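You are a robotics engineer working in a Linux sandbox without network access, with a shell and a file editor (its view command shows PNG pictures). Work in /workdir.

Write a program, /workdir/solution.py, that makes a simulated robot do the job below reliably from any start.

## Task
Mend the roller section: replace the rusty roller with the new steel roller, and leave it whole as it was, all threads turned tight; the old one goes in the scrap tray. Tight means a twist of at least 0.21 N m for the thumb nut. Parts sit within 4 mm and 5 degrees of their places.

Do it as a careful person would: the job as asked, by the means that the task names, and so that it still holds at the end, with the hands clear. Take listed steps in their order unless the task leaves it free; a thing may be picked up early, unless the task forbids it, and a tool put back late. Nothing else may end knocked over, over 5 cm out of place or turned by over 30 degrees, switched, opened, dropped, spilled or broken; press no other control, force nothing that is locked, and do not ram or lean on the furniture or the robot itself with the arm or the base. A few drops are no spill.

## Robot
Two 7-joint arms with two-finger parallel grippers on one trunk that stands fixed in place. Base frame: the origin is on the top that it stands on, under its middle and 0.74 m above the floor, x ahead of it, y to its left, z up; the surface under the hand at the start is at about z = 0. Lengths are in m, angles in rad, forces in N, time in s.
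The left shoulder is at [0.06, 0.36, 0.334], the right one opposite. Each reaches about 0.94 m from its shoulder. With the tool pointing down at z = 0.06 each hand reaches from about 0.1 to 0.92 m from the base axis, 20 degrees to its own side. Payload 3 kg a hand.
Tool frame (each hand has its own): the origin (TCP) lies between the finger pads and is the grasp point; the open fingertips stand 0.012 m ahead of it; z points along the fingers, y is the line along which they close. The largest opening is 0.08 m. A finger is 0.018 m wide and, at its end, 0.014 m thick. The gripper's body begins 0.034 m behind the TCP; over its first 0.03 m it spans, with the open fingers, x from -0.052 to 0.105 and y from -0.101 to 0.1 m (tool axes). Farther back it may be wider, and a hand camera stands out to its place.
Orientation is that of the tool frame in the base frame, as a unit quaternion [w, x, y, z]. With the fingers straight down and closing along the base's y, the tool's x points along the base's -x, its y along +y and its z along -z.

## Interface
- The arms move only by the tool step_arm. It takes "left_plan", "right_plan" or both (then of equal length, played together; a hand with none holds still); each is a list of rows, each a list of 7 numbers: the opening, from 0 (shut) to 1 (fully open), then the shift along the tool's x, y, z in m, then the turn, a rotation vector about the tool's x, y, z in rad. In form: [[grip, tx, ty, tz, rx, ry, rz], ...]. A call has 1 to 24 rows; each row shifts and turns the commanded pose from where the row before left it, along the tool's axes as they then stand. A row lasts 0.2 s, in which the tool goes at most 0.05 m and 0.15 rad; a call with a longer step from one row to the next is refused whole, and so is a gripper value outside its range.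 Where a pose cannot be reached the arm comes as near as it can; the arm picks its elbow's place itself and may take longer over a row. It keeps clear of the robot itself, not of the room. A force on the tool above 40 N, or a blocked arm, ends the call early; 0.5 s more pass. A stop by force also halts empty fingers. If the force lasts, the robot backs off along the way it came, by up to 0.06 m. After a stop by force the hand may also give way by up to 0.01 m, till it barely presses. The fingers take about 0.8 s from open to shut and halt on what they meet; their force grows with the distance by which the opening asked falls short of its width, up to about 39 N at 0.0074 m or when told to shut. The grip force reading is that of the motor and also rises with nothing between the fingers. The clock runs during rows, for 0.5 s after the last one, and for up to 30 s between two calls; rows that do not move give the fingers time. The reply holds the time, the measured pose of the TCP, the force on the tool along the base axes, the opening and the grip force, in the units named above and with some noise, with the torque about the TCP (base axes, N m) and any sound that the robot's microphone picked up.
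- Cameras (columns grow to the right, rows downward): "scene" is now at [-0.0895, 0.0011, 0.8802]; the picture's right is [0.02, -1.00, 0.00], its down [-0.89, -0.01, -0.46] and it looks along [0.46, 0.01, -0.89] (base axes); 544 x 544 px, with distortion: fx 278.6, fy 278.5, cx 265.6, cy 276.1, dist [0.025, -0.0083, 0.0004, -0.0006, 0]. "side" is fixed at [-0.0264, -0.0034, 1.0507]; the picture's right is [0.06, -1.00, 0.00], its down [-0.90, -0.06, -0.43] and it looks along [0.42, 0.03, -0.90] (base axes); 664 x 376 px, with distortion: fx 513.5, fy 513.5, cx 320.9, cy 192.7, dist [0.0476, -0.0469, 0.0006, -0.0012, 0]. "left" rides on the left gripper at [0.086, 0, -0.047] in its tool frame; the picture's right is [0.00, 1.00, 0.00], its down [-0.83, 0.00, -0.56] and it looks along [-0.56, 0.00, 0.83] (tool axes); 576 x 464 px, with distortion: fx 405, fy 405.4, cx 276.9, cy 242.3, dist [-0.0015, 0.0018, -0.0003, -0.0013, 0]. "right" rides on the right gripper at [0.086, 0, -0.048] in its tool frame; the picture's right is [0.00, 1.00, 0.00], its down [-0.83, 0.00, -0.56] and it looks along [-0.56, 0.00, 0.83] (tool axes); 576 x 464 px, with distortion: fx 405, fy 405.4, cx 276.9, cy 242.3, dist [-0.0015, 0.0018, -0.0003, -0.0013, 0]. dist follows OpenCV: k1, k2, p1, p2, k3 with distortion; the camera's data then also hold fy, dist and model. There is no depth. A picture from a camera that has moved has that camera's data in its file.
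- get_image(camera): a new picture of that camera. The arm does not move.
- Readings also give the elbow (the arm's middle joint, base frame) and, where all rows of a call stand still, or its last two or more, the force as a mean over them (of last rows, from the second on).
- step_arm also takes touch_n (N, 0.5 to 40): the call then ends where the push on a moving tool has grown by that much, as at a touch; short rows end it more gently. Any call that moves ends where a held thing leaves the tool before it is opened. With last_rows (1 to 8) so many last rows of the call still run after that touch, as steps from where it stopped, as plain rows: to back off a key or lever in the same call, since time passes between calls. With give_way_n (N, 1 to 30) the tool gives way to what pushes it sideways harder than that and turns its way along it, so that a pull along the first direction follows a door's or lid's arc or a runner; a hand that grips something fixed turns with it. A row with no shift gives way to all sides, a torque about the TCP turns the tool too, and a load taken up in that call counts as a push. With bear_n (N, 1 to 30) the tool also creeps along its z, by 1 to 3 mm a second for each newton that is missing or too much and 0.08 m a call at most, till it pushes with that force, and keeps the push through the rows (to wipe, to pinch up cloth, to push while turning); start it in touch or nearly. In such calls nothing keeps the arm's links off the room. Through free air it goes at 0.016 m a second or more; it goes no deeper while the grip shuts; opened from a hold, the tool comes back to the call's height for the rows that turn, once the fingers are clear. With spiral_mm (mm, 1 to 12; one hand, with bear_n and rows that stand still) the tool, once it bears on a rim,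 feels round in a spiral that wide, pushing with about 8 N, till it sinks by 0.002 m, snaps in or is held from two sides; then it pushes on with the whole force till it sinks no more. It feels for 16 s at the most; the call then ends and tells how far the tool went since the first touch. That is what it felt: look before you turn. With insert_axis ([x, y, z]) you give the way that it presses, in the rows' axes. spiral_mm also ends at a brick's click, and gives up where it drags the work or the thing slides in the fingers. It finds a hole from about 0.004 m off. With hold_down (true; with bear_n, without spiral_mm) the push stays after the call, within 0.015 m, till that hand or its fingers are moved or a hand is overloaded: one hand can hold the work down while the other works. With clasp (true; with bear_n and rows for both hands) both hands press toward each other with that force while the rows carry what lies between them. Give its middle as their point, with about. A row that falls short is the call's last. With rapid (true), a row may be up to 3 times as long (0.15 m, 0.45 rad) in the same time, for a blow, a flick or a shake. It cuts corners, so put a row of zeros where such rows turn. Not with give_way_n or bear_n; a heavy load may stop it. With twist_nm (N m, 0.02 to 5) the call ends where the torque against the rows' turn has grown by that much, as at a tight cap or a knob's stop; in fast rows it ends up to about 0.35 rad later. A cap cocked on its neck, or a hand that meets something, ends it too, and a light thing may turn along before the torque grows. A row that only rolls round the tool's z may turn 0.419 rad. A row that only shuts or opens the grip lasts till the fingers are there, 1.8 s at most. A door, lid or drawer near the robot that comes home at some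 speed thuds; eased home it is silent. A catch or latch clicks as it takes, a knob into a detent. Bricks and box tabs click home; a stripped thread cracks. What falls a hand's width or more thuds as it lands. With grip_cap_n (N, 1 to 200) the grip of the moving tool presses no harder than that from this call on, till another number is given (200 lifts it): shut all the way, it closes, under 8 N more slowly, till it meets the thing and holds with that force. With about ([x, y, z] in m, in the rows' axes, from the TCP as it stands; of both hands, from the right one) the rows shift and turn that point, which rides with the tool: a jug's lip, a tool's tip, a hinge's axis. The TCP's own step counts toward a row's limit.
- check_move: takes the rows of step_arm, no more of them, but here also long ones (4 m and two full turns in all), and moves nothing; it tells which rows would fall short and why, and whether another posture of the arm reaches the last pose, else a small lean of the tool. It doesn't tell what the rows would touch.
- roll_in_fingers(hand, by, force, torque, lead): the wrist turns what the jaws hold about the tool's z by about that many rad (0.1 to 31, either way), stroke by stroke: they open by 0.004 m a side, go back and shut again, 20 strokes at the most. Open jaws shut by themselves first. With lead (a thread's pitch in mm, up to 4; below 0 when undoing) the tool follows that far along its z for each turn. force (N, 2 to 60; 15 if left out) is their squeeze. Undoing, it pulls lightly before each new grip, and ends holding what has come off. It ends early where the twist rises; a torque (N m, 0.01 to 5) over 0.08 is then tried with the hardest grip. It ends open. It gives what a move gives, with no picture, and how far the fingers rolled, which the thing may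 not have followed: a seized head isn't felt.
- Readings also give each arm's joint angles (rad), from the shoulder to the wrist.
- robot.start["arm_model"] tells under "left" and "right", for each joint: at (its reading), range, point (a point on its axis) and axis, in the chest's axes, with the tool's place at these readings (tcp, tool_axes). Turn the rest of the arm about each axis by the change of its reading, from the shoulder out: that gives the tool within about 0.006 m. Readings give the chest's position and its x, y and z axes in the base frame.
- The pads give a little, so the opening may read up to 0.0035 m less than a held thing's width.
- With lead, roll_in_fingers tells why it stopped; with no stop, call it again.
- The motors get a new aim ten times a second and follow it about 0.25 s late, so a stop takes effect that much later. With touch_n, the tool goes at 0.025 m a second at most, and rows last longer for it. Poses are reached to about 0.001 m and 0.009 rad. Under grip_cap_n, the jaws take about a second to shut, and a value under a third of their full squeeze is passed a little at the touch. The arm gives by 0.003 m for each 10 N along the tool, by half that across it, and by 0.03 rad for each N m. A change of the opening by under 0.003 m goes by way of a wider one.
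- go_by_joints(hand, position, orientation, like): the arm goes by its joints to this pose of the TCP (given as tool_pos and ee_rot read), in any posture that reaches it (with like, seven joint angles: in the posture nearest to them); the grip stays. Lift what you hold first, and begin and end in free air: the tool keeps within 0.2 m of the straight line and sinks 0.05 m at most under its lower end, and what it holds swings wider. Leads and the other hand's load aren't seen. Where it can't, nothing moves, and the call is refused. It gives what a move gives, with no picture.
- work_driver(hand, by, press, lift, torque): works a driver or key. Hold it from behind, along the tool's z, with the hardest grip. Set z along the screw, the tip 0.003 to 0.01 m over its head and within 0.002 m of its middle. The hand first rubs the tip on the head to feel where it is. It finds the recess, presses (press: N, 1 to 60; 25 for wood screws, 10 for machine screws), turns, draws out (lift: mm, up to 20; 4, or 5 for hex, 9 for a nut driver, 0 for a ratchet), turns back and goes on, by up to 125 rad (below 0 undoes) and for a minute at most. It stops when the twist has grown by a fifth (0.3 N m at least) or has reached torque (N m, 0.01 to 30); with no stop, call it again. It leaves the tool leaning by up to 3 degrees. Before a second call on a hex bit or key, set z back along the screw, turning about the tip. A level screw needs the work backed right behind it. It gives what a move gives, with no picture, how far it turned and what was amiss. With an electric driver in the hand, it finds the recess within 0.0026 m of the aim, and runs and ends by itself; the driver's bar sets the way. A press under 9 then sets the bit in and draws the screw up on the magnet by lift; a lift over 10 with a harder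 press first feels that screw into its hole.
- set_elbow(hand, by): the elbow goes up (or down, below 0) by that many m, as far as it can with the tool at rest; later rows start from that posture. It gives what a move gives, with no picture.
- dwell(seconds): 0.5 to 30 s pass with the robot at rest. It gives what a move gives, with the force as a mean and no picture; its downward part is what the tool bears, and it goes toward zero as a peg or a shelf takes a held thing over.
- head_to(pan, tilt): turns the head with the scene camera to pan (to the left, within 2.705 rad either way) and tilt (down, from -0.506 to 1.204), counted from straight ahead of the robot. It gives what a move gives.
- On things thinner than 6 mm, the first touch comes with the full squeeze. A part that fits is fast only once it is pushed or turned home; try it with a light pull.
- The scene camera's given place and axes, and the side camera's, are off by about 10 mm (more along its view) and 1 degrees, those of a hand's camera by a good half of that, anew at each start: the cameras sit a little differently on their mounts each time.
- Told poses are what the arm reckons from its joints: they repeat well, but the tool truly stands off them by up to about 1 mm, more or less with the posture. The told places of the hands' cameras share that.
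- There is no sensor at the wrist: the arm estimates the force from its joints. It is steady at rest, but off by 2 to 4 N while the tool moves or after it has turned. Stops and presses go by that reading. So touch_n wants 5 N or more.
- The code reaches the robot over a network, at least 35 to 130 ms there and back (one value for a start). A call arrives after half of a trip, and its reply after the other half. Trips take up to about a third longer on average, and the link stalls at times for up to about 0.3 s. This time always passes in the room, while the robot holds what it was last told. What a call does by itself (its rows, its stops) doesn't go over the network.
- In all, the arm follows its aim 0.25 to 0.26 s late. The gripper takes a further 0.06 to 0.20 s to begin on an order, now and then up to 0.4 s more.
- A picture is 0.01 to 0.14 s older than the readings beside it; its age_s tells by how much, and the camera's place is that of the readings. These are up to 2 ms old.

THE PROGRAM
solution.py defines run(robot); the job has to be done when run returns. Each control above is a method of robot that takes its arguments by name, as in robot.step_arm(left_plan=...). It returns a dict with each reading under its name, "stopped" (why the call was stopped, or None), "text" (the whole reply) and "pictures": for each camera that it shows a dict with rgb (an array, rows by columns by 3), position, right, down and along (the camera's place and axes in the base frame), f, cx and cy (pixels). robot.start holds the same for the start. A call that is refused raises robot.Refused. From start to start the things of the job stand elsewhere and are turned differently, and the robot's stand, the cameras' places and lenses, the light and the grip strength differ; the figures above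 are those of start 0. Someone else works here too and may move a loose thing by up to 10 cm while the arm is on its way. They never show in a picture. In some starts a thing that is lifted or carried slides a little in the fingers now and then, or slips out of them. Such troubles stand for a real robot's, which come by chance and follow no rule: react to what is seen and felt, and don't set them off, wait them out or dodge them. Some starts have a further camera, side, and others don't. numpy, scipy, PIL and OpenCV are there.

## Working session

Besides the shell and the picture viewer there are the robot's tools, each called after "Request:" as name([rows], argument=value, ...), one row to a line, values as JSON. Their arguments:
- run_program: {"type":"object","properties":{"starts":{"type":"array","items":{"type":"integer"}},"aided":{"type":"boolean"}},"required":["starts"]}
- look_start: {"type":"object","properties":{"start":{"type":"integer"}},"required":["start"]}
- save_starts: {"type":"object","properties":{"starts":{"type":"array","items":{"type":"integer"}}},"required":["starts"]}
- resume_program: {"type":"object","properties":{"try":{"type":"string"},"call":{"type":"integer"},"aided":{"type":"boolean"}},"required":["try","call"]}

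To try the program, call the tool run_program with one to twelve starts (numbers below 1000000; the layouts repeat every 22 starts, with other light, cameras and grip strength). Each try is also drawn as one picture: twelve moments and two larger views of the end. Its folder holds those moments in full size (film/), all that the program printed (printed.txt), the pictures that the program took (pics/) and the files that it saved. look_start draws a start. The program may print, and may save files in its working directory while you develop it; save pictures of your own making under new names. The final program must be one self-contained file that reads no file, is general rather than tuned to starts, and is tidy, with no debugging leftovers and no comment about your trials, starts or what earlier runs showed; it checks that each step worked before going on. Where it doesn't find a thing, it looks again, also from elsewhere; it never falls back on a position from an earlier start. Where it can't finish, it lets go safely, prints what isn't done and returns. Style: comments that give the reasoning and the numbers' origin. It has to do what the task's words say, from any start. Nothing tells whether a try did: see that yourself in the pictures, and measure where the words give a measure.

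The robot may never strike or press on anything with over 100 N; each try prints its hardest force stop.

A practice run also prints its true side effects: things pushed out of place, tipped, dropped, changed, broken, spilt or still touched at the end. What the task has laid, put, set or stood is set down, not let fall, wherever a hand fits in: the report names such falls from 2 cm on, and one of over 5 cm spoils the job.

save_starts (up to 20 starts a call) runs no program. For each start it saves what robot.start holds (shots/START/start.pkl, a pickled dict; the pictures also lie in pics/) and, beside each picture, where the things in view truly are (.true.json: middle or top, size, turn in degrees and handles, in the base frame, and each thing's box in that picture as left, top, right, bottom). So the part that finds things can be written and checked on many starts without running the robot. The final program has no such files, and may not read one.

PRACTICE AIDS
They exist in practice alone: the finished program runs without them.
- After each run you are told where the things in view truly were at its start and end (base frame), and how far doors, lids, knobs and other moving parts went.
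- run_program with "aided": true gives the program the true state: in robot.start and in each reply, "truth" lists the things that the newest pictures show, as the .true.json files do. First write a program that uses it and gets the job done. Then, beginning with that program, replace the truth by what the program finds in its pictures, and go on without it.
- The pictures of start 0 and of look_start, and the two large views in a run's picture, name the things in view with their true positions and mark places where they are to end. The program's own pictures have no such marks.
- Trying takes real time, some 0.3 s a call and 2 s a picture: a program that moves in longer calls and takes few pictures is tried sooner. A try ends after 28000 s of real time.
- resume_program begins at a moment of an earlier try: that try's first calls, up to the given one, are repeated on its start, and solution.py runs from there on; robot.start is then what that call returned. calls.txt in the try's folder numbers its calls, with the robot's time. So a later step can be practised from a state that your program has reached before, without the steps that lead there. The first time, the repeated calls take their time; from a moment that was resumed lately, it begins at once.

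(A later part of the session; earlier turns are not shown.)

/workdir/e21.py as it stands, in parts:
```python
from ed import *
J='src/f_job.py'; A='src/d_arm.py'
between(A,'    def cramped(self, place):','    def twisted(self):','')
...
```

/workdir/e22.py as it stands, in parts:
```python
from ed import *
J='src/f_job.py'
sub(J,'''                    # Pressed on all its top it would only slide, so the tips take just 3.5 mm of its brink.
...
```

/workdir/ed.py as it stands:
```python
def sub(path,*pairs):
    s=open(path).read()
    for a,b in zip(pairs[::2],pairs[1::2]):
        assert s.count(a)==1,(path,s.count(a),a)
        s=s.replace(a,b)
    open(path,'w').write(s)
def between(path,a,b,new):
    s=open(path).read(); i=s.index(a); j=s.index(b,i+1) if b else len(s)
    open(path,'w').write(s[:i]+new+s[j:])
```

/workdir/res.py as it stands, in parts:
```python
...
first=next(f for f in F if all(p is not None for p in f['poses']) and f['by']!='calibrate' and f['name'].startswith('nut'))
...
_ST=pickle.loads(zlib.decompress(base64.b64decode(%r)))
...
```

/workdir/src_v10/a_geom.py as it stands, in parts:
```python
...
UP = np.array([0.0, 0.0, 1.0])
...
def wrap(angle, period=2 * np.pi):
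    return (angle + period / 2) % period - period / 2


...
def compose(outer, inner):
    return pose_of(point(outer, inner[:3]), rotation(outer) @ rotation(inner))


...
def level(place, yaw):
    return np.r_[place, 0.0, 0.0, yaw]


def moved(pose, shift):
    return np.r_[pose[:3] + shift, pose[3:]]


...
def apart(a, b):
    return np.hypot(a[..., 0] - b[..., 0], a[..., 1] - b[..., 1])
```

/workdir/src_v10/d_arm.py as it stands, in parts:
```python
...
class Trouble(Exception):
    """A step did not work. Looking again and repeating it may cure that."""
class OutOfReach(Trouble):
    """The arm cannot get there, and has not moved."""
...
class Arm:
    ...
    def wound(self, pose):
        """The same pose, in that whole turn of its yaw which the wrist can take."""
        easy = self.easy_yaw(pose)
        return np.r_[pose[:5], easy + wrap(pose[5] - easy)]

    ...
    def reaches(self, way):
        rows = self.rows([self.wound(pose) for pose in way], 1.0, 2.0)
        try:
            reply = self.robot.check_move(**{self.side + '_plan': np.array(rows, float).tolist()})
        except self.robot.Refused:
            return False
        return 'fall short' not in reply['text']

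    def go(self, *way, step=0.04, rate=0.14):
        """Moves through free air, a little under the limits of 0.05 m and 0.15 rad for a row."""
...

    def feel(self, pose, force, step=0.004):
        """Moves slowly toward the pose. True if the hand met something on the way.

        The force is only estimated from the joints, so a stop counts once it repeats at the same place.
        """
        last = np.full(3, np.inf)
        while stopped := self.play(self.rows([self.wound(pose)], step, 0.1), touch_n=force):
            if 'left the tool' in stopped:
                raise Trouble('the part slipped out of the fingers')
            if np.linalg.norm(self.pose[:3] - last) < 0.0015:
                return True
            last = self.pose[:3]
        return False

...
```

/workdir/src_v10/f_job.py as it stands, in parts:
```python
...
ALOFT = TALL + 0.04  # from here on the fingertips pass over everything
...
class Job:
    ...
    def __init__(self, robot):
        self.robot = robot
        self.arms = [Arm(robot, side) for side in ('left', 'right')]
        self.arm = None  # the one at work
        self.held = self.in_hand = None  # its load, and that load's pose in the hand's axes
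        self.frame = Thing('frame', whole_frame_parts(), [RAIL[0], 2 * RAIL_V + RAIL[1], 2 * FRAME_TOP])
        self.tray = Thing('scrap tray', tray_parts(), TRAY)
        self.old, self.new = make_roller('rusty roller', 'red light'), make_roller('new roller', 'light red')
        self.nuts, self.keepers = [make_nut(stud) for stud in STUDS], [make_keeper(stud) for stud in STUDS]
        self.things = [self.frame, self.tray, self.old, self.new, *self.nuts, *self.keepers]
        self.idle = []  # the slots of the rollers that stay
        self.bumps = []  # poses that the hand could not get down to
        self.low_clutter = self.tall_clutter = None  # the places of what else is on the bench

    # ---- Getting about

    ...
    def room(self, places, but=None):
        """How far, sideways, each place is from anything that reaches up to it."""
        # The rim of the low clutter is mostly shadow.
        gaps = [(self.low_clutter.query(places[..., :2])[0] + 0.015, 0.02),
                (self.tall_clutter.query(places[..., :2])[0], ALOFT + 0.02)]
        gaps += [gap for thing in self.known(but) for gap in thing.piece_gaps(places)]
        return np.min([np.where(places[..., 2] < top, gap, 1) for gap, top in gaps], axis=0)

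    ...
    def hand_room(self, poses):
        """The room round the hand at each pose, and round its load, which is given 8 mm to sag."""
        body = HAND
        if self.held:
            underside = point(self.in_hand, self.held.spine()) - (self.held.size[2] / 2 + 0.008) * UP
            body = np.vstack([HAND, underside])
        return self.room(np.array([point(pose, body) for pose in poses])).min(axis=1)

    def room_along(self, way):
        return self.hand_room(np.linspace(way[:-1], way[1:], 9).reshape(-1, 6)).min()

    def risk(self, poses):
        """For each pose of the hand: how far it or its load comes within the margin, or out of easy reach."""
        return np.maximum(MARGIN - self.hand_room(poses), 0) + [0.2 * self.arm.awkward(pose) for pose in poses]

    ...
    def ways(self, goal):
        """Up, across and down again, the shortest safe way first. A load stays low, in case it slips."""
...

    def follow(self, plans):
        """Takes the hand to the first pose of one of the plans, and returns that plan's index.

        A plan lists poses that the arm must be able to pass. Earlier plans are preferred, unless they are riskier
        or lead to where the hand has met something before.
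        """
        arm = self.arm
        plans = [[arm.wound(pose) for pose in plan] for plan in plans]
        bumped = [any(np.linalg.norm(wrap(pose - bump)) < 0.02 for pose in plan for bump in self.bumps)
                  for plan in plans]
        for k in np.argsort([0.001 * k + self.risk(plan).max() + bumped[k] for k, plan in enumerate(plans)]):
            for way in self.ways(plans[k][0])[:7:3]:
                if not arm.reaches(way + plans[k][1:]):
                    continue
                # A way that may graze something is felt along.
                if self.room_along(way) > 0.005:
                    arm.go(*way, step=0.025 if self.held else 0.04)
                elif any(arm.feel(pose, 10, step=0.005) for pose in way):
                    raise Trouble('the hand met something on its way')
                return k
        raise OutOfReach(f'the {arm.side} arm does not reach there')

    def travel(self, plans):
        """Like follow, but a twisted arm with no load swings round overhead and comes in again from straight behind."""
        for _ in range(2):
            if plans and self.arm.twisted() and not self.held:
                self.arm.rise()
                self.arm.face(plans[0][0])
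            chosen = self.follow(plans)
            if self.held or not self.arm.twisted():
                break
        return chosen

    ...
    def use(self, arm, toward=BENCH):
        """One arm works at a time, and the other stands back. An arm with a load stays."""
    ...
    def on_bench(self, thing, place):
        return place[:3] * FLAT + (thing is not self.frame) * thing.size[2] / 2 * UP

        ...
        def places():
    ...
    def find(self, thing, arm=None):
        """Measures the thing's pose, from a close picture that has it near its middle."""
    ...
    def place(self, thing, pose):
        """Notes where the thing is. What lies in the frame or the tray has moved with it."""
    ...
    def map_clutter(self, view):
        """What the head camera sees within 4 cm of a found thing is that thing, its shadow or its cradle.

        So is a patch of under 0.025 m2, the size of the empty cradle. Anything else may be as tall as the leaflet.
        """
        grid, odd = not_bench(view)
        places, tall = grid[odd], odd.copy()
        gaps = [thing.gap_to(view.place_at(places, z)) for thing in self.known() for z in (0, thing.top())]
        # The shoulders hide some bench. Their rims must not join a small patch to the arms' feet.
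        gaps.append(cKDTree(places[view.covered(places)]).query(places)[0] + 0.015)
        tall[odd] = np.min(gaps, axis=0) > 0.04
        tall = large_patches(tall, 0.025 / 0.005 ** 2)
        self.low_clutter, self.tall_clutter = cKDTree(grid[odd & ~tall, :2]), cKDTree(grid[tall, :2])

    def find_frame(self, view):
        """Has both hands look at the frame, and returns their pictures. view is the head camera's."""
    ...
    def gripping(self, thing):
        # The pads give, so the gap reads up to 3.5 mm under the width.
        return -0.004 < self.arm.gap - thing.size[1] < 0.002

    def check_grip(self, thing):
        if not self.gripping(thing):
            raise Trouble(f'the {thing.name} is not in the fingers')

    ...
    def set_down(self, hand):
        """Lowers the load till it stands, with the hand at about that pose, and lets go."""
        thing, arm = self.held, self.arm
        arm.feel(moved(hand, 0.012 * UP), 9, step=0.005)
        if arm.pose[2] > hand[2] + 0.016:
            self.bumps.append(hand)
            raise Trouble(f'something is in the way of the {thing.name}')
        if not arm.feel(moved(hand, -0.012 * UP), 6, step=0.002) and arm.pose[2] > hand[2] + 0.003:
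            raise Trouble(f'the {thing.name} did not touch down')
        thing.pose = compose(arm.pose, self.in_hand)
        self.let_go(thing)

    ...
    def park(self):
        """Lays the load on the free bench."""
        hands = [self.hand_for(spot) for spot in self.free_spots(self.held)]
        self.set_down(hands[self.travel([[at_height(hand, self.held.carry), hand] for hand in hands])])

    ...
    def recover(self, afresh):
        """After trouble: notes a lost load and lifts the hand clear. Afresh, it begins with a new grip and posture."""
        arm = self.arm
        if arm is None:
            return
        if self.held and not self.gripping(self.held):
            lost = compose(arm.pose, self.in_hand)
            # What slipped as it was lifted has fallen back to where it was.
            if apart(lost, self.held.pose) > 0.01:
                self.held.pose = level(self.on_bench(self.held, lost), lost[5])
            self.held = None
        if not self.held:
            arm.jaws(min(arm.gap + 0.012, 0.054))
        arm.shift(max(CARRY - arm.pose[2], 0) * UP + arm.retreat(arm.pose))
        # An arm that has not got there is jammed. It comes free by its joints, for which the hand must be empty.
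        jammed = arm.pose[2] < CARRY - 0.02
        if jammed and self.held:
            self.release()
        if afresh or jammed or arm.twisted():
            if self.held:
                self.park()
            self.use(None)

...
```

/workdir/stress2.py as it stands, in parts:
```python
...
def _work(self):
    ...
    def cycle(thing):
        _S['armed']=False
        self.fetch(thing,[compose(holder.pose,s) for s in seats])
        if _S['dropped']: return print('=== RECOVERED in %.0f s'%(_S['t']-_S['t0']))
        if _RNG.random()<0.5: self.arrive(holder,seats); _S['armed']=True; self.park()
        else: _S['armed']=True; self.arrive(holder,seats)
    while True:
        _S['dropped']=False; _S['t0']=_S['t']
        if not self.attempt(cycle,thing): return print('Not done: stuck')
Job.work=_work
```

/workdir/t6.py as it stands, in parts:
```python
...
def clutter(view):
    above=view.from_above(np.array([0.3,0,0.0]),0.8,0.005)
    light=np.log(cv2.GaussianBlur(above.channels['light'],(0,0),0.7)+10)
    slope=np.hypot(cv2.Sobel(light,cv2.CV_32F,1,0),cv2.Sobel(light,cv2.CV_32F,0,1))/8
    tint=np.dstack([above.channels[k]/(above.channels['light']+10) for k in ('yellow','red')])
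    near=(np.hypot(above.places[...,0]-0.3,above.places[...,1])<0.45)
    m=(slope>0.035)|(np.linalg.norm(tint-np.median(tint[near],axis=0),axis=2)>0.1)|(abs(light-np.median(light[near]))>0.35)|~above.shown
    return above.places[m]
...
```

```bash
cd /workdir && cat src/e_things.py src/a_geom.py; cat t50.py t51.py lg.sh
```

```text
# ======== The things of the job

# Heights of the hand's point on its way.
LOW = 0.065  # the hand's body still passes 2 cm over the studs, and a load has under 5 cm to fall
CARRY = 0.115  # a held roller passes 12 mm over the studs


class Thing:
    """Something on the bench, and where it was last seen."""

    def __init__(self, name, parts, size, seat=None, holds=(), above=0.0,
                 peek=(0, 0), good=0.65, turns=2, spare=0.0):
        self.name, self.parts, self.size = name, parts, np.array(size)
        self.seat = seat  # its pose in the frame's axes, once the section is whole
        self.above = above  # the hand's height over its middle
        self.holds = [self.hold(along) for along in holds]  # best first
        self.peek = peek  # how far back and inward of its goal the camera sees past it, when it is held
        self.good = good  # the share of its outline that must fit a picture
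        self.spare = spare  # how far from its middle it can be held without drooping
        self.turns = turns  # in how many ways round it may be seated
        self.pose = None
        self.handled = False  # once it has been in the fingers, it may lie anywhere and in any way
        self.round = size[0] == size[1]
        # 5 or 7 mm to spare on each side, which still lets a finger in between two rollers.
        self.opening = size[1] + (0.01 if self.round else 0.014)
        # The hand's height over the frame with this load, which then passes the studs by 8 mm or more.
        self.carry = 0.103 if self.round else CARRY

    def hold(self, along, across=0.0):
        """A pose of the hand in the thing's own axes."""
        return level([along, across, self.above], 0)

    def spare_holds(self):
        """Holds for a tight place, which serve only to carry it into the open."""
        if not self.round:
            alongs = self.spare * np.array([0, 0.3, -0.3, 0.65, -0.65, 1, -1])
            return [self.hold(along, across) for along in alongs for across in (0, 0.004, -0.004)]
        # The hand leans, so that its camera or its body passes over what is in the way.
        # At 0.45 rad its fingertips are still 2 mm over the bench.
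        return [compose(np.r_[0, 0, 0, 0, lean, 0], level([along, 0, 0.011], 0))
                for along in (0, 0.005, -0.005) for lean in (0.33, 0.45, 0.2, 0.1, -0.33)]

    def presses(self):
        """Holds with the shut fingertips 2 mm over its top."""
        z = self.size[1 if on_edge(self.pose) else 2] / 2 + 0.014
        alongs, acrosses = sorted(self.spine(0.6)[::2, 0], key=abs), (0,) if self.round else (0, 0.008, -0.008)
        return [level([along, across, z], yaw) for along in alongs for across in acrosses for yaw in (0, np.pi / 2)]

    def hand_at(self, hold, yaw):
        """The hand's pose for this hold. It stays upright where the thing slopes."""
        slope = self.pose[4] * np.cos(self.pose[5] - yaw)
        return moved(compose(level(self.pose[:3], yaw), hold), -slope * hold[0] * UP)

    def gap_to(self, places):
        """How far these places lie outside its plan."""
        out = (abs((places - self.pose[:3]) @ about_z(self.pose[5])) - self.size / 2)[..., :2]
        return np.linalg.norm(np.maximum(out, 0), axis=-1)

    def piece_gaps(self, places):
        """For each solid piece: how far these places lie outside its plan, and the height of its top."""
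        axes = about_z(self.pose[5])
        x, y, _ = np.moveaxis(places @ axes, -1, 0)
        for corners in (point(self.pose, part.corners) @ axes for part in self.parts if part.planes is not None):
            low, high = corners.min(axis=0), corners.max(axis=0)
            yield np.hypot(x - x.clip(low[0], high[0]), y - y.clip(low[1], high[1])), high[2]

    def top(self):
        return self.pose[2] + self.size[2] / 2

    def spine(self, share=1.0):
        """Points along its length, in its own axes."""
        return np.linspace(-0.5, 0.5, 9)[:, None] * self.size * [share, 0, 0]

    def seats(self):
        return [compose(self.seat, level(np.zeros(3), angle)) for angle in all_round(self.turns)]

    def slack(self, shift, tilt, yaw):
        """For fit: a roller's roll does not show."""
        return np.r_[np.ones(3) * shift, 0 if self.size[1] == self.size[2] else tilt, tilt, yaw]

    def tumbles(self):
        """Ways to lie after a fall, other than flat: the middle's height, roll, pitch and yaw."""
        if self.round:
            return [(NUT_RADIUS, np.pi / 2, 0, yaw) for yaw in all_round(8)]
        # One end lies on the bench and the other on the frame, or else a keeper lies on its narrow side.
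        length, width, height = self.size
        slopes = [((height + length * abs(pitch)) / 2, 0, pitch, 0) for pitch in (0.3, -0.3, 0.15, -0.15)]
        return slopes if width == height else slopes + [(width / 2, np.pi / 2, 0, 0)]


def make_nut(stud):
    # 5 mm past the middle the camera sees the bore. The fingertips, 12 mm under the hand's point,
    # cover the wheel and stay 4 mm over the keeper and the rollers.
    return Thing('thumb nut', nut_parts(), [2 * NUT_RADIUS, 2 * NUT_RADIUS, NUT_HEIGHT],
                 seat=level(stud + NUT_Z * UP, 0), holds=[0.005], above=0.009, good=0.6, turns=8)


def make_keeper(stud):
    # 7 mm past the middle the camera sees the stud's hole, and the fingers still fit between two rollers.
    # Its long edges alone make up to 0.79 of a close outline, and fit anywhere along it.
    # It goes back the same way round as it was.
    return Thing('keeper', keeper_parts(), KEEPER, seat=level(stud + KEEPER_Z * UP, 0),
                 holds=[0.007], above=0.008, peek=(0, 0.04), good=0.83, turns=1, spare=0.12)


def make_roller(name, channels):
    # 35 mm or more short of the middle, the camera sees the near end. Held over 60 mm short, a roller droops.
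    return Thing(name, roller_parts(channels=channels), [2 * STUB_END, 2 * ROLLER_RADIUS, 2 * ROLLER_RADIUS],
                 holds=[-0.035, -0.05], above=0.005, peek=(0.045, 0), spare=0.05)
"""Replaces the rusty roller of a roller section with the new steel one.

Two rails carry the rollers in open slots. On each rail a yellow keeper bar shuts the slots, and a thumb nut on a
stud holds the keeper down. So the nuts and the keepers are laid aside, the rusty roller goes into the scrap tray,
the new one into its slots, the keepers back onto their pins, and the nuts are turned tight.

The head camera tells roughly where things are. They are then measured from close by, by fitting a model's outline
to the edges in a hand camera's picture. That is good to about 1 mm once the camera's true mount has been found
from pictures of the frame. Each step ends with a look at its result, and is tried again if that is wrong.

Lengths are in m, angles in rad and forces in N.
"""
import contextlib
import copy
import itertools

import cv2
import numpy as np
from scipy.spatial import ConvexHull, cKDTree
from scipy.spatial.transform import Rotation

# ======== Poses

UP = np.array([0.0, 0.0, 1.0])
FLAT = np.array([1.0, 1.0, 0.0])


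def first_of(pair):
    return pair[0]


def turn(vector):
    return Rotation.from_rotvec(vector).as_matrix()


def about_z(angle):
    return turn(UP * angle)


def wrap(angle, period=2 * np.pi):
    return (angle + period / 2) % period - period / 2


def all_round(count):
    """So many evenly spaced angles, the small ones first."""
    return np.array(sorted(wrap(np.arange(count) * 2 * np.pi / count), key=abs))


def heading(yaw):
    return np.array([np.cos(yaw), np.sin(yaw), 0.0])


def rotation(pose):
    """A pose is [x, y, z, roll, pitch, yaw]; a long thing lies along its own x."""
    return Rotation.from_euler('xyz', pose[3:]).as_matrix()


def pose_of(place, axes):
    return np.r_[place, Rotation.from_matrix(axes).as_euler('xyz')]


def point(pose, local):
    return pose[:3] + np.asarray(local, float) @ rotation(pose).T


def compose(outer, inner):
    return pose_of(point(outer, inner[:3]), rotation(outer) @ rotation(inner))


def inverse(pose):
    return pose_of(-pose[:3] @ rotation(pose), rotation(pose).T)


def level(place, yaw):
    return np.r_[place, 0.0, 0.0, yaw]


def moved(pose, shift):
    return np.r_[pose[:3] + shift, pose[3:]]


def at_height(pose, z):
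    return moved(pose, (z - pose[2]) * UP)


def overturned(pose):
    return np.cos(pose[3]) < 0


def on_edge(pose):
    return abs(np.sin(pose[3])) > 0.7


def apart(a, b):
    return np.hypot(a[..., 0] - b[..., 0], a[..., 1] - b[..., 1])

"""state at a call + band both arms reach: t50.py RUN_startN:call ..."""
from off import *
import multiprocessing as mp
def state(spec):
    d,c=spec.split(':'); c=int(c); d='runs/'+d; F=load(d); job,view,L=job_for(d)
    first=next(f for f in F if all(p is not None for p in f['poses']) and f['by']!='calibrate' and f['name'].startswith('nut'))
    for t,p in zip(job.things,first['poses']): t.pose=p
    job.map_clutter(view); view.eye += (job.frame.pose - job.matches(view, job.frame, job.frame.pose[:3], 0.05, 0.003, 1)[0][1])[:3]; job.map_clutter(view)
    f=[f for f in F if f['shot'][0]<=c][-1]
    for t,p in zip(job.things,f['poses']): t.pose=p
    job.idle=f['idle']; job.frame.parts=bare_frame_parts(job.idle)
    slot=[u for u in SLOTS if u not in job.idle][0]
    job.old.seat=job.new.seat=level([slot,0,AXLE_Z],np.pi/2)
    return job,view,L,f
def one(spec):
    job,view,L,f=state(spec)
    ab=view.from_above(BENCH,0.7,0.003); im=ab.rgb.astype(np.uint8).copy()
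    def dots(P,c):
        px=ab.project(np.c_[P[:,:2],np.zeros(len(P))])[0].round().astype(int); px=px[((px>=0)&(px<len(im))).all(axis=1)]
        im[px[:,1],px[:,0]]=c
    dots(job.low_clutter.data,(0,255,0)); dots(job.tall_clutter.data,(255,0,0))
    for a in job.arms:
        for r,c in((0.33,(255,255,0)),(0.78,(0,255,255))):
            dots(np.array([a.shoulder+r*heading(t) for t in np.linspace(-3.14,3.14,900)]),c)
    for t in job.known():
        g=np.array([[x,y,0] for x in np.linspace(-.5,.5,90) for y in(-.5,.5)]+[[x,y,0] for y in np.linspace(-.5,.5,90) for x in(-.5,.5)])*t.size
        dots(point(t.pose,g),(255,0,255))
    return label(cv2.resize(np.rot90(im)[90:360].copy(),None,fx=1.5,fy=1.5),'L%d'%(L%22))
if __name__=='__main__':
    with mp.Pool(2) as p: R=p.map(one,sys.argv[1:])
    mont(R,2,'v/a.png')
"""offline parking sequence"""
from t50 import *
def sim(spec):
    job,view,L,f=state(spec); job.held=None
    first=next(f for f in load('runs/'+spec.split(':')[0]) if all(p is not None for p in f['poses']) and f['by']!='calibrate' and f['name'].startswith('nut'))
    for t,p in zip(job.things,first['poses']): t.pose=p
    out=['L%d'%(L%22)]
    for t in [job.new]+job.nuts+job.keepers:
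        if job.lies_aside(t) and not job.stranded(t): continue
        arm=job.arm=job.arms_for(t.pose)[0]
        yaw=arm.bearing(t.pose) if t.round else arm.facing(t.pose)
        arm.pose=t.hand_at(t.holds[0],yaw); job.in_hand=compose(inverse(arm.pose),t.pose); job.held=t; arm.pose[2]=t.carry
        t.pose=job.free_spots(t)[0]; job.held=None; t.handled=True
        out.append('%s %s %s spans %.2f/%.2f room %.3f str %s'%(t.name,arm.side,t.pose[[0,1,5]].round(2),*[apart(t.pose,a.shoulder) for a in job.arms],job.room(point(t.pose,t.spine()),but=t).min(),job.stranded(t)))
    ab=view.from_above(BENCH,0.7,0.003); im=ab.rgb.astype(np.uint8).copy()
    def dots(P,c):
        px=ab.project(np.c_[P[:,:2],np.zeros(len(P))])[0].round().astype(int); px=px[((px>=0)&(px<len(im))).all(axis=1)]
        im[px[:,1],px[:,0]]=c
    dots(job.tall_clutter.data,(255,0,0))
    for a in job.arms:
        for r,c in((0.33,(255,255,0)),(0.78,(0,255,255))):
            dots(np.array([a.shoulder+r*heading(t) for t in np.linspace(-3.14,3.14,900)]),c)
    for t in job.known():
        g=np.array([[x,y,0] for x in np.linspace(-.5,.5,90) for y in(-.5,.5)]+[[x,y,0] for y in np.linspace(-.5,.5,90) for x in(-.5,.5)])*t.size
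        dots(point(t.pose,g),(255,0,255))
    print('\n  '.join(out))
    return label(cv2.resize(np.rot90(im)[90:360].copy(),None,fx=1.5,fy=1.5),'L%d'%(L%22))
if __name__=='__main__':
    with mp.Pool(2) as p: R=p.map(sim,sys.argv[1:])
    mont(R,2,'v/a.png')
    for L in range(22):
        job=Job(FakeRobot(L)); fr,tr,nw=truths(L); fr[5]=wrap(fr[5],np.pi); job.frame.pose,job.new.pose=fr,nw
        r=[]
        for u in SLOTS:
            job.new.seat=level([u,0,AXLE_Z],np.pi/2); r.append(int(job.stranded(job.new)))
        print(L,r,'gap to frame %.3f'%job.frame.gap_to(point(nw,job.new.spine())).min(),end=' | ')
#!/bin/bash
# lg.sh run start from to [width]
awk -v a=$3 -v b=$4 '{n=substr($0,2,4)+0} n>=a&&n<=b' /workdir/runs/$1_start$2/log.txt | sed -E 's/ +/ /g; s/the force on the tool changed by as m/touch/; s/0\.([0-9]{3})[0-9]/.\1/g' | cut -c1-${5:-170}
```

```bash
cd /workdir && cat > e23.py <<'EOF'
from ed import *
f='src/f_job.py'
sub(f,
"""        self.low_clutter = self.tall_clutter = None  # the places of what else is on the bench
""",
"""        self.low_clutter = self.tall_clutter = None  # the places of what else is on the bench
        self.depths = None  # how far each place of the tall clutter lies inside its rim
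""",
'''        """How far, sideways, each place is from anything that reaches up to it."""
        # The rim of the low clutter is mostly shadow.
        gaps = [(self.low_clutter.query(places[..., :2])[0] + 0.015, 0.02),
                (self.tall_clutter.query(places[..., :2])[0], ALOFT + 0.02)]
''',
'''        """How far, sideways, each place is from anything that reaches up to it. Negative inside the tall clutter."""
        tall, nearest = self.tall_clutter.query(places[..., :2])
        # The rim of the low clutter is mostly shadow.
        gaps = [(self.low_clutter.query(places[..., :2])[0] + 0.015, 0.02), (tall - self.depths[nearest], ALOFT + 0.02)]
''',
"""        self.low_clutter, self.tall_clutter = cKDTree(grid[odd & ~tall, :2]), cKDTree(grid[tall, :2])
""",
"""        self.low_clutter, self.tall_clutter = cKDTree(grid[odd & ~tall, :2]), cKDTree(grid[tall, :2])
        self.depths = 0.005 * (distance_transform_edt(tall)[tall] - 1)
""")
between(f,"    def follow(self, plans):","    def travel(",
'''    def routes(self, plans):
        """Ways to the first poses of the plans, each with its plan's index, best first.

        Earlier plans are preferred, unless they are riskier or lead to where the hand has met something before.
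        """
        bumped = [any(np.linalg.norm(wrap(pose - bump)) < 0.02 for pose in plan for bump in self.bumps)
                  for plan in plans]
        last_resorts = []
        for k in np.argsort([0.001 * k + self.risk(plan).max() + bumped[k] for k, plan in enumerate(plans)]):
            at_ends = min(*self.hand_room([self.arm.pose, plans[k][0]]), 0)
            for way in self.ways(plans[k][0])[:7:3]:
                # The clutter's rim is uncertain by 2 cm. A way that cuts in deeper will hardly be free.
                if self.room_along(way) > at_ends - 0.02:
                    yield k, way
                else:
                    last_resorts.append((k, way))
        yield from last_resorts

    def follow(self, plans):
        """Takes the hand to the first pose of one of the plans, and returns that plan's index.

        A plan lists poses that the arm must be able to pass.
        """
        arm = self.arm
        plans = [[arm.wound(pose) for pose in plan] for plan in plans]
        for k, way in self.routes(plans):
            if arm.reaches(way + plans[k][1:]):
                # A way that may graze something is felt along. What is loose gives way between two stops.
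                if self.room_along(way) > 0.005:
                    arm.go(*way, step=0.025 if self.held else 0.04)
                elif any(arm.feel(pose, 10, step=0.005, give=0.05) for pose in way):
                    raise Trouble('the hand met something on its way')
                return k
        raise OutOfReach(f'the {arm.side} arm does not reach there')

''')
sub(f,
"""        thing, arm = self.held, self.arm
        arm.feel(moved(hand, 0.012 * UP), 9, step=0.005)
""",
"""        thing, arm = self.held, self.arm
        self.check_grip(thing)
        arm.feel(moved(hand, 0.012 * UP), 9, step=0.005)
""",
"""        if self.held and not self.gripping(self.held):
            lost = compose(arm.pose, self.in_hand)
            # What slipped as it was lifted has fallen back to where it was.
            if apart(lost, self.held.pose) > 0.01:
                self.held.pose = level(self.on_bench(self.held, lost), lost[5])
            self.held = None
""",
"""        if lost := self.held and not self.gripping(self.held) and self.held:
            slipped = compose(arm.pose, self.in_hand)
            # What slipped as it was lifted has fallen back to where it was.
            if apart(slipped, lost.pose) > 0.01:
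                lost.pose = level(self.on_bench(lost, slipped), slipped[5])
            self.held = None
""",
"""                self.park()
            self.use(None)

""",
"""                self.park()
            self.use(None)
        # Which arm is to take it up depends on where it has come to rest.
        if lost:
            self.find(lost)

""")
sub(f,"""        if lost := self.held and not self.gripping(self.held) and self.held:
""","""        lost = self.held if self.held and not self.gripping(self.held) else None
        if lost:
""")
sub('src/d_arm.py',
"""    def feel(self, pose, force, step=0.004):""","""    def feel(self, pose, force, step=0.004, give=0.0015):""",
"""        The force is only estimated from the joints, so a stop counts once it repeats at the same place.""",
"""        The force is only estimated from the joints, so a stop counts once it repeats, at most give farther on.""",
"""last) < 0.0015:""","""last) < give:""")
sub('src/a_geom.py',"from scipy.spatial import ConvexHull","from scipy.ndimage import distance_transform_edt\nfrom scipy.spatial import ConvexHull")
EOF
python e23.py && ./mk.sh && awk 'length>120' solution.py; grep -n "clutter" res.py dbg.py off.py stress2.py; grep -n "def large_patches" -A14 src/c_vision.py; grep -n "def not_bench" -A26 src/c_vision.py; cat dbg.py
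```

```text
1798 solution.py
res.py:15:job.map_clutter(view)
res.py:17:st=dict(poses=f['poses'],held=f['held'],in_hand=f['in_hand'],idle=f['idle'],mounts=mounts,low=job.low_clutter.data.astype(np.float16),tall=job.tall_clutter.data.astype(np.float16),side=side,steps=sys.argv[4].replace('?',f['name']),call=call)
res.py:26:    self.low_clutter,self.tall_clutter=cKDTree(_ST['low'].astype(float)),cKDTree(_ST['tall'].astype(float))
257:def large_patches(mask, cells):
258-    _, patch, stats, _ = cv2.connectedComponentsWithStats(mask.astype(np.uint8))
259-    return mask & (stats[patch, cv2.CC_STAT_AREA] > cells)
260-
261-
262-def not_bench(view):
263-    """A 5 mm grid of places, and at which of them the head camera sees anything but bare bench."""
264-    above = view.from_above(BENCH, 0.8, 0.005)
265-    light = above.channels['light'] + 10
266-    shade = np.log(cv2.GaussianBlur(light, (0, 0), 0.7))
267-    slope = np.hypot(cv2.Sobel(shade, cv2.CV_32F, 1, 0), cv2.Sobel(shade, cv2.CV_32F, 0, 1)) / 8
268-    tint = np.dstack([above.channels[name] / light for name in ('yellow', 'red')])
269-    # Most of what lies near the middle is bench. The limits are about twice its streaks and shading.
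270-    near = np.linalg.norm(above.places - BENCH, axis=2) < 0.45
271-    tint -= np.median(tint[near], axis=0)
262:def not_bench(view):
263-    """A 5 mm grid of places, and at which of them the head camera sees anything but bare bench."""
264-    above = view.from_above(BENCH, 0.8, 0.005)
265-    light = above.channels['light'] + 10
266-    shade = np.log(cv2.GaussianBlur(light, (0, 0), 0.7))
267-    slope = np.hypot(cv2.Sobel(shade, cv2.CV_32F, 1, 0), cv2.Sobel(shade, cv2.CV_32F, 0, 1)) / 8
268-    tint = np.dstack([above.channels[name] / light for name in ('yellow', 'red')])
269-    # Most of what lies near the middle is bench. The limits are about twice its streaks and shading.
270-    near = np.linalg.norm(above.places - BENCH, axis=2) < 0.45
271-    tint -= np.median(tint[near], axis=0)
272-    shade -= np.median(shade[near])
273-    odd = (slope > 0.035) | (np.linalg.norm(tint, axis=2) > 0.1) | (abs(shade) > 0.35) | ~above.shown
274-    # The safety goggles are clear but for their blue strap, and reach up to 0.1 m beyond it.
275-    strap = large_patches(tint[..., 0] < -0.23, 6)
276-    odd |= cv2.distanceTransform(np.uint8(~strap), cv2.DIST_L2, 5) < 0.1 / 0.005
277-    return above.places, large_patches(odd, 12)

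# ================= development shim (not part of the final program) =================
import builtins, pickle, time, traceback, inspect
_LOG=open('log.txt','w',buffering=1)
np.set_printoptions(precision=4,suppress=True,linewidth=200)
_S=dict(call=0,t=0,truth=[],depth=0,shot=None,fits=[],job=None)
class _Abort(BaseException): pass
_LIMIT=dict(troubles=12,t=2600,step=600)
def print(*a,**k):
    builtins.print('[%4d %5.0f]'%(_S['call'],_S['t'])+' '*_S['depth'],*a,file=_LOG,**k)
    if str(a[0]).startswith('Trouble'): _S['n']=_S.get('n',0)+1
class _Proxy:
    def __init__(s,r): s._r=r; s.start=r.start; s.Refused=r.Refused
    def __getattr__(s,n):
        f=getattr(s._r,n)
        def g(**k):
            if _S.get('n',0)>=_LIMIT['troubles'] or _S['t']>_LIMIT['t'] or _S['t']-_S.get('t0',0)>_LIMIT['step']: raise _Abort()
            _S['call']+=1
            try: rep=f(**k)
            except s.Refused as e:
                print('REFUSED',n,str(e)[:200]); raise
            _S['t']=rep.get('t',_S['t'])
            if n=='get_image': _S['truth']=rep.get('truth',[]); _S['shot']=(_S['call'],k['camera'])
            if n=='roll_in_fingers': print('  roll',k['by'].__round__(1),rep['fingers rolled'],rep['strokes'],(rep['stopped'] or '')[:60],'z %.4f'%rep[k['hand']+'_tool_pos'][2])
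            if n=='step_arm':
                side='left' if 'left_plan' in k else 'right'; _S['rep']=(side,rep)
                if rep['stopped']: print('  stop:',rep['stopped'].split(':',1)[-1][:38],'z %.4f'%rep[side+'_tool_pos'][2],'F',rep[side+'_wrist_force'],'grip',rep[side+'_finger_gap'],rep[side+'_finger_force'])
            for l in rep.get('text','').split('\n'):
                if 'sound' in l or 'heard' in l or (n=='step_arm' and ('short' in l or 'reach' in l)): print('  SAYS',l[:160])
            return rep
        return g
_NAMES={'new roller':'steel roller','keeper':'yellow keeper bar','frame':'roller section frame'}
def _err(name,pose):
    T=[t for t in _S['truth'] if t['name']==_NAMES.get(name,name) and 'centre' in t]
    if not T: return ''
    t=min(T,key=lambda t:np.linalg.norm(np.array(t['centre'])-pose[:3])); c=np.array(t['centre'])*([1,1,0] if name=='frame' else 1)
    dy=0 if name=='thumb nut' else np.degrees(wrap(pose[5]-np.radians(t['yaw']+(90 if name in('frame','keeper') else 0)),np.pi))
    return 'ERR %s %.1f tilt %s'%(((pose[:3]-c)*1000).round(1),dy,t['tilt'])
_fit=fit
def fit(views,parts,pose,slack,mount=None,mount_slack=None,reaches=REACHES):
    out=_fit(views,parts,pose,slack,mount,mount_slack,reaches)
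    per=''
    if len(views)==1 and out[2]>=_S.get('best',0):
        _,px,n,w=outline(views[0],parts,out[0]); m=edge_offsets(views[0],parts,px,n,w,2)
        per=' '.join('%d:%d/%d'%(i,(abs(m[w==i])<1.5).sum(),(w==i).sum()) for i in np.unique(w))
    if out[2]>=_S.get('best',0): _S['per']=per; _S['best']=out[2]
    job=_S['job']; names=[i for i,t in enumerate(job.things) if t.parts is parts]
    _S['fits'].append(dict(by=inspect.stack(0)[2].function,shot=_S['shot'],thing=names,guess=np.array(pose),slack=np.array(slack),out=out,truth=_S['truth'],mount=job.arm.mount if job.arm else None,side=job.arm.side if job.arm else None,
        gap=job.arm.gap if job.arm else None,poses=[t.pose for t in job.things],held=job.things.index(job.held) if job.held else None,in_hand=job.in_hand,in_camera=job.arm.in_camera if job.arm else None,idle=getattr(job,'idle',())))
    return out
def _wrap(name,after=None,quiet=False):
    f=getattr(Job,name)
    def g(self,*a,**k):
        lab=' '.join(getattr(x,'name',getattr(x,'side','')) for x in a).strip()
        if not quiet: print(name,lab,self.arm.side if self.arm else '-')
        if name in('survey','lay_aside','scrap','put_on'): _S['t0']=_S['t']
        _S['depth']+=1; _S['best']=0
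        try: r=f(self,*a,**k)
        finally: _S['depth']-=1
        if after and not (name=='measure' and inspect.stack(0)[1].function in ('best_fit','<listcomp>')): print(' '+name,lab,after(self,r,*a))
        return r
    g.__name__=name; setattr(Job,name,g)
for _n in ('survey','lay_aside','scrap','put_on','unscrew','screw_on','draw_out','overview','recover','park','turn_over','drag'): _wrap(_n)
_wrap('ways_out',lambda s,r,t:'%d %s'%(len(r),np.round(r[:2],3).tolist()),True)
_wrap('best_fit',lambda s,r,v,t,*a:'%.2f %s %s'%(r[0],r[1],_err(t.name,r[1]) if r[0] else ''),True)
_wrap('measure',lambda s,r,v,t,g:'%.2f %s d %s %s | %s'%(r[0],r[1],((r[1]-g)*1000).round(1),_err(t.name,r[1]),_S['per'][:70]),True)
_wrap('calibrate',lambda s,r,a:'share %.2f mount %s frame %s %s'%(_S['fits'][-1]['out'][2],a.mount,s.frame.pose,_err('frame',s.frame.pose)),True)
_wrap('check_hold',lambda s,r:'%s %s %.2f %s %s | %s'%(s.held.name,r,_S['best'],(s.in_hand*1000).round(1),_err(s.held.name,compose(s.arm.pose,s.in_hand)),_S['per']),True)
_wrap('head_matches',lambda s,r,v,t:' ; '.join('%s %s'%(p[[0,1,5]].round(2),_err(t.name,p)) for p in r[:2]),True)
_wrap('grasp',lambda s,r,t,*h:'%s in %s gap %.4f F %s q %s'%(s.arm.pose,s.in_hand.round(3),s.arm.gap,_S['rep'][1][s.arm.side+'_finger_force'],s.arm.joints.round(1)),True)
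_wrap('free_spots',lambda s,r,t:'%s room %.3f'%(r[0][[0,1,5]],s.room(r[0][None,:3])[0]) if r else 'none',True)
_wrap('seat',lambda s,r,t:'off %s q %s'%((compose(inverse(compose(s.frame.pose,t.seat)),t.pose)[:3]*1000).round(1),s.arm.joints.round(1)),True)
_wrap('confirm',lambda s,r,t:'off %s'%((compose(inverse(compose(s.frame.pose,t.seat)),t.pose)[:5]*1000).round(1)),True)
_tw=Arm.twisted
def _tw2(self):
    r=_tw(self)
    if r and not _S['job'].held: print('  twisted',self.side,self.joints.round(1))
    return r
Arm.twisted=_tw2
_go=Arm.feel
def _feel2(self,pose,force,step=0.004):
    if force==10: print('  wary leg',self.side,pose.round(2))
    return _go(self,pose,force,step)
Arm.feel=_feel2
_reaches=Arm.reaches
def _reaches2(self,way):
    r=_reaches(self,way)
    if not r: print('  unreachable',self.side,way[-1].round(3))
    return r
Arm.reaches=_reaches2
_init=Job.__init__
def _init2(self,robot): _S['job']=self; _init(self,robot)
Job.__init__=_init2
_run=run
def run(robot):
    t0=time.process_time()
    try: _run(_Proxy(robot))
    except _Abort: print('Not done: ABORT')
    except Exception: print(traceback.format_exc()); builtins.print('CRASH')
    print('END cpu %.0f'%(time.process_time()-t0))
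    pickle.dump(_S['fits'],open('fits.pkl','wb'))
    L=open('log.txt').read().split('\n')
    builtins.print('\n'.join(l[:110] for l in L if 'Trouble' in l and 'forced' not in l or 'Not done' in l or 'END' in l)[-700:])
```

```bash
cd /workdir && grep -c -i "wary" runs/04[3-9]_*/log.txt runs/050_*/log.txt 2>/dev/null | grep -v ":0" | tr '\n' ' '; echo; grep -i -A3 "wary" runs/050_start359/log.txt | cut -c1-200 | head -60; cat off.py
```

```text
runs/046_start341/log.txt:6 runs/046_start344/log.txt:104 runs/049_start339/log.txt:6 runs/050_start359/log.txt:18 runs/050_start368/log.txt:6 runs/050_start369/log.txt:6 runs/050_start372/log.txt:54 
[ 174   345]    wary leg right [ 0.25  0.06  0.12 -0.   -0.    0.2 ]
[ 175   348]    wary leg right [ 0.25  0.06  0.12 -0.   -0.    0.2 ]
[ 176   349]    wary leg right [ 0.27 -0.08  0.12 -0.   -0.   -0.58]
[ 178   356]    wary leg right [ 0.46 -0.39  0.12  0.   -0.   -1.37]
[ 182   373]    wary leg right [ 0.46 -0.39  0.12  0.   -0.   -1.37]
[ 183   374]    wary leg right [ 0.46 -0.39  0.12  0.   -0.   -1.37]
[ 186   382]    stop:  the force on the tool changed by as m z 0.0145 F [0.8, 0.4, -1.0] grip 0.0216 34.4
[ 187   383]    stop:  the force on the tool changed by as m z 0.0145 F [0.2, 0.2, -0.7] grip 0.0216 33.9
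[ 192   390]  measure keeper 1.00 [ 0.4597 -0.3847  0.0065  0.0055 -0.0002 -1.3655] d [-0.8  0.1 -0.3  4.3 -2.6  2.1] ERR [-0.3  0.3 -0.5] -0.2 tilt 0 | 0:202/202 2:8/8 4:8/8 6:8/8
--
[ 212   415]    wary leg right [ 0.25  0.06  0.12 -0.   -0.01  0.21]
[ 213   420]    wary leg right [ 0.25  0.06  0.12 -0.   -0.01  0.21]
[ 214   421]    wary leg right [ 0.27 -0.08  0.12 -0.   -0.01 -0.58]
[ 216   428]    wary leg right [ 0.46 -0.39  0.12  0.   -0.01 -1.36]
[ 220   445]    wary leg right [ 0.46 -0.39  0.12  0.   -0.01 -1.36]
[ 221   446]    wary leg right [ 0.46 -0.39  0.12  0.   -0.01 -1.36]
[ 224   453]    stop:  the force on the tool changed by as m z 0.0152 F [0.8, 0.9, 0.2] grip 0.0216 34.4
[ 225   454]    stop:  the force on the tool changed by as m z 0.0152 F [-0.8, -0.3, -0.2] grip 0.0216 33.9
[ 227   457]   twisted right [ 2.2 -0.4 -2.4  2.6 -0.9  0.3  2. ]
--
[ 330   563]    wary leg left [ 0.38 -0.27  0.07 -0.    0.01 -4.29]
[ 331   568]    wary leg left [ 0.38 -0.27  0.12 -0.    0.01 -4.29]
[ 332   571]    wary leg left [ 0.37 -0.01  0.12 -0.    0.   -1.15]
[ 334   581]    stop:  the force on the tool changed by as m z 0.1201 F [0.5, -3.7, -0.2] grip 0.0246 34.0
[ 335   582]    stop:  the force on the tool changed by as m z 0.1236 F [1.0, -3.1, 1.1] grip 0.0216 33.9
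[ 336   583]    stop:  the force on the tool changed by as m z 0.1249 F [2.5, -0.8, -1.5] grip 0.0219 34.1
--
[ 342   592]    wary leg left [0.37 0.49 0.12 0.   0.   2.  ]
[ 347   615]    wary leg left [0.37 0.49 0.12 0.   0.   2.  ]
[ 348   616]    wary leg left [0.37 0.49 0.12 0.   0.   2.  ]
[ 351   623]    stop:  the force on the tool passed its limi z 0.0123 F [-1.2, -1.2, -0.6] grip 0.0 26.9
[ 352   624]    stop:  the force on the tool changed by as m z 0.0123 F [-0.7, 0.1, 1.2] grip 0.0 26.8
[ 353   625]    stop:  the force on the tool passed its limi z 0.0124 F [-0.5, 0.2, 0.6] grip 0.03 0.0
"""offline Job on a logged head picture"""
from fv import *
class FakeRobot:
    class Refused(Exception): pass
    def __init__(s,L): s.start=pickle.load(open(f'/workdir/shots/{L%22}/start.pkl','rb'))
def head_pic(d):
    calls=[int(l.split()[0]) for l in open(d+'/calls.txt') if 'get_image' in l]
    return picture(d,calls[0],'scene')
def job_for(d):
    L=int(d.split('start')[-1]); r=FakeRobot(L); job=Job(r); pic=head_pic(d)
    r.head_to=lambda **k:None; r.get_image=lambda camera:{'pictures':{'scene':pic}}
    return job,job.overview(),L
def truths(L):
    import lay
    fr,tr,nw,T=lay.layout(L%22)
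    P=lambda t,z,add=0: None if t is None else level([*t['centre'][:2],z if z is not None else t['centre'][2]],np.radians(t['yaw']+add))
    return P(fr,0,90),P(tr,0.02),P(nw,None)
```

```bash
cd /workdir && sed -i 's/def _feel2(self,pose,force,step=0.004):/def _feel2(self,pose,force,step=0.004,give=0.0015):/; s/return _go(self,pose,force,step)/return _go(self,pose,force,step,give)/' dbg.py && python - <<'EOF'
from ed import *
sub('res.py',"side=side,steps","depths=job.depths.astype(np.float16),side=side,steps","cKDTree(_ST['tall'].astype(float))","cKDTree(_ST['tall'].astype(float)); self.depths=_ST['depths'].astype(float)")
EOF
for d in runs/046_start341 runs/046_start344 runs/049_start339 runs/050_start368 runs/050_start369 runs/050_start372; do echo $d; grep -A1 "wary leg" $d/log.txt | grep -c "stop:" ; grep -B1 "stop:" $d/log.txt | grep -A1 "wary leg" | grep stop | cut -c1-130 | head -8; done; grep -n "park\|free_spots" runs/050_start359/log.txt | cut -c1-160;  ./lg.sh 050 359 300 335 200
```

```text
runs/046_start341
0
runs/046_start344
4
[ 344   613]   stop:  the force on the tool changed by as m z 0.0648 F [-6.0, -3.7, 7.8] grip 0.0291 41.4
[ 346   616]   stop:  the held thing left the tool; the com z 0.0911 F [0.4, 0.6, -0.7] grip 0.0 32.2
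[ 598  1035]   stop:  the held thing left the tool; the com z 0.1040 F [0.5, -0.4, 2.1] grip 0.0 32.6
[ 894  1581]   stop:  the held thing left the tool; the com z 0.0661 F [3.1, 1.1, -0.1] grip 0.0 32.5
runs/049_start339
1
[ 725  1286]    stop:  the force on the tool changed by as m z 0.0175 F [0.3, -1.5, -1.6] grip 0.0285 41.2
runs/050_start368
1
[ 518  1034]    stop:  the force on the tool changed by as m z 0.0242 F [0.6, -0.9, -2.1] grip 0.0396 42.1
runs/050_start369
0
runs/050_start372
8
[ 414   798]    stop:  the force on the tool changed by as m z 0.0256 F [1.1, -0.4, -5.2] grip 0.0396 41.9
[ 459   892]    stop:  the force on the tool changed by as m z 0.0258 F [-1.6, 1.1, -3.2] grip 0.0396 42.0
[ 556  1090]    stop:  the force on the tool changed by as m z 0.0247 F [-0.3, 1.2, -1.7] grip 0.0396 42.1
[ 603  1180]    stop:  the force on the tool changed by as m z 0.0248 F [2.8, 1.5, -3.3] grip 0.0396 42.0
[ 650  1269]    stop:  the force on the tool changed by as m z 0.0261 F [-2.5, -0.7, -5.3] grip 0.0396 41.9
[ 697  1362]    stop:  the force on the tool changed by as m z 0.0255 F [-0.2, -0.8, -3.3] grip 0.0396 42.3
[ 811  1609]    stop:  the force on the tool changed by as m z 0.0246 F [1.2, 0.1, -2.9] grip 0.0396 42.2
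[ 854  1696]    stop:  the force on the tool changed by as m z 0.0252 F [-0.3, 1.0, -4.3] grip 0.0396 42.7
18:[ 135   292]  park  right
19:[ 135   292]    free_spots thumb nut [ 0.22    0.215  -3.1115] room 0.078
28:[ 173   345] park  right
29:[ 173   345]   free_spots keeper [ 0.46   -0.385  -1.3707] room 0.110
43:[ 211   415] park  right
44:[ 211   415]   free_spots keeper [ 0.46   -0.385  -1.3642] room 0.110
108:[ 329   563] park  left
109:[ 329   563]   free_spots keeper [ 0.415  -0.355   1.6028] room 0.075
[ 300 532] unreachable left [ 0.448 -0.416 0.014 0. 0. -1.152]
[ 301 532] unreachable left [ 0.448 -0.416 0.014 0. 0. -1.152]
[ 302 532] unreachable left [ 0.441 -0.419 0.014 0. 0. -1.152]
[ 303 532] unreachable left [ 0.441 -0.419 0.014 0. 0. -1.152]
[ 304 532] unreachable left [ 0.441 -0.419 0.014 0. 0. -1.152]
[ 305 532] unreachable left [ 0.445 -0.418 0.014 0. 0. -4.293]
[ 306 532] unreachable left [ 0.445 -0.418 0.014 0. 0. -4.293]
[ 307 532] unreachable left [ 0.445 -0.418 0.014 0. 0. -4.293]
[ 308 532] unreachable left [ 0.441 -0.419 0.014 0. 0. -4.293]
[ 309 532] unreachable left [ 0.441 -0.419 0.014 0. 0. -4.293]
[ 310 532] unreachable left [ 0.441 -0.419 0.014 0. 0. -4.293]
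[ 311 532] unreachable left [ 0.448 -0.416 0.014 0. 0. -4.293]
[ 312 532] unreachable left [ 0.448 -0.416 0.014 0. 0. -4.293]
[ 313 532] unreachable left [ 0.448 -0.416 0.014 0. 0. -4.293]
[ 317 551] measure keeper 1.00 [ .430 -.384 .007 .011 .001 -1.1482] d [ 0.4 -0. 1.5 -5.2 6.6 3.5] ERR [0.3 0.4 0.1] 0.2 tilt 0 | 0:172/172 2:12/12
[ 327 561] grasp keeper [ .381 -.275 .016 .001 .005 -4.2876] in [-0.12 0. -0.008 0. 0.001 3.142] gap .021 F 34.7 q [ 0.7 1. 0.5 1.4 -0.6 0.8 -2.9]
[ 329 563] park left
[ 329 563] free_spots keeper [ 0.415 -0.355 1.6028] room 0.075
[ 330 563] wary leg left [ 0.38 -0.27 0.07 -0. 0.01 -4.29]
[ 331 568] wary leg left [ 0.38 -0.27 0.12 -0. 0.01 -4.29]
[ 332 571] wary leg left [ 0.37 -0.01 0.12 -0. 0. -1.15]
[ 334 581] stop: touch z .120 F [0.5, -3.7, -0.2] grip .024 34.0
[ 335 582] stop: touch z .123 F [1.0, -3.1, 1.1] grip .021 33.9
```

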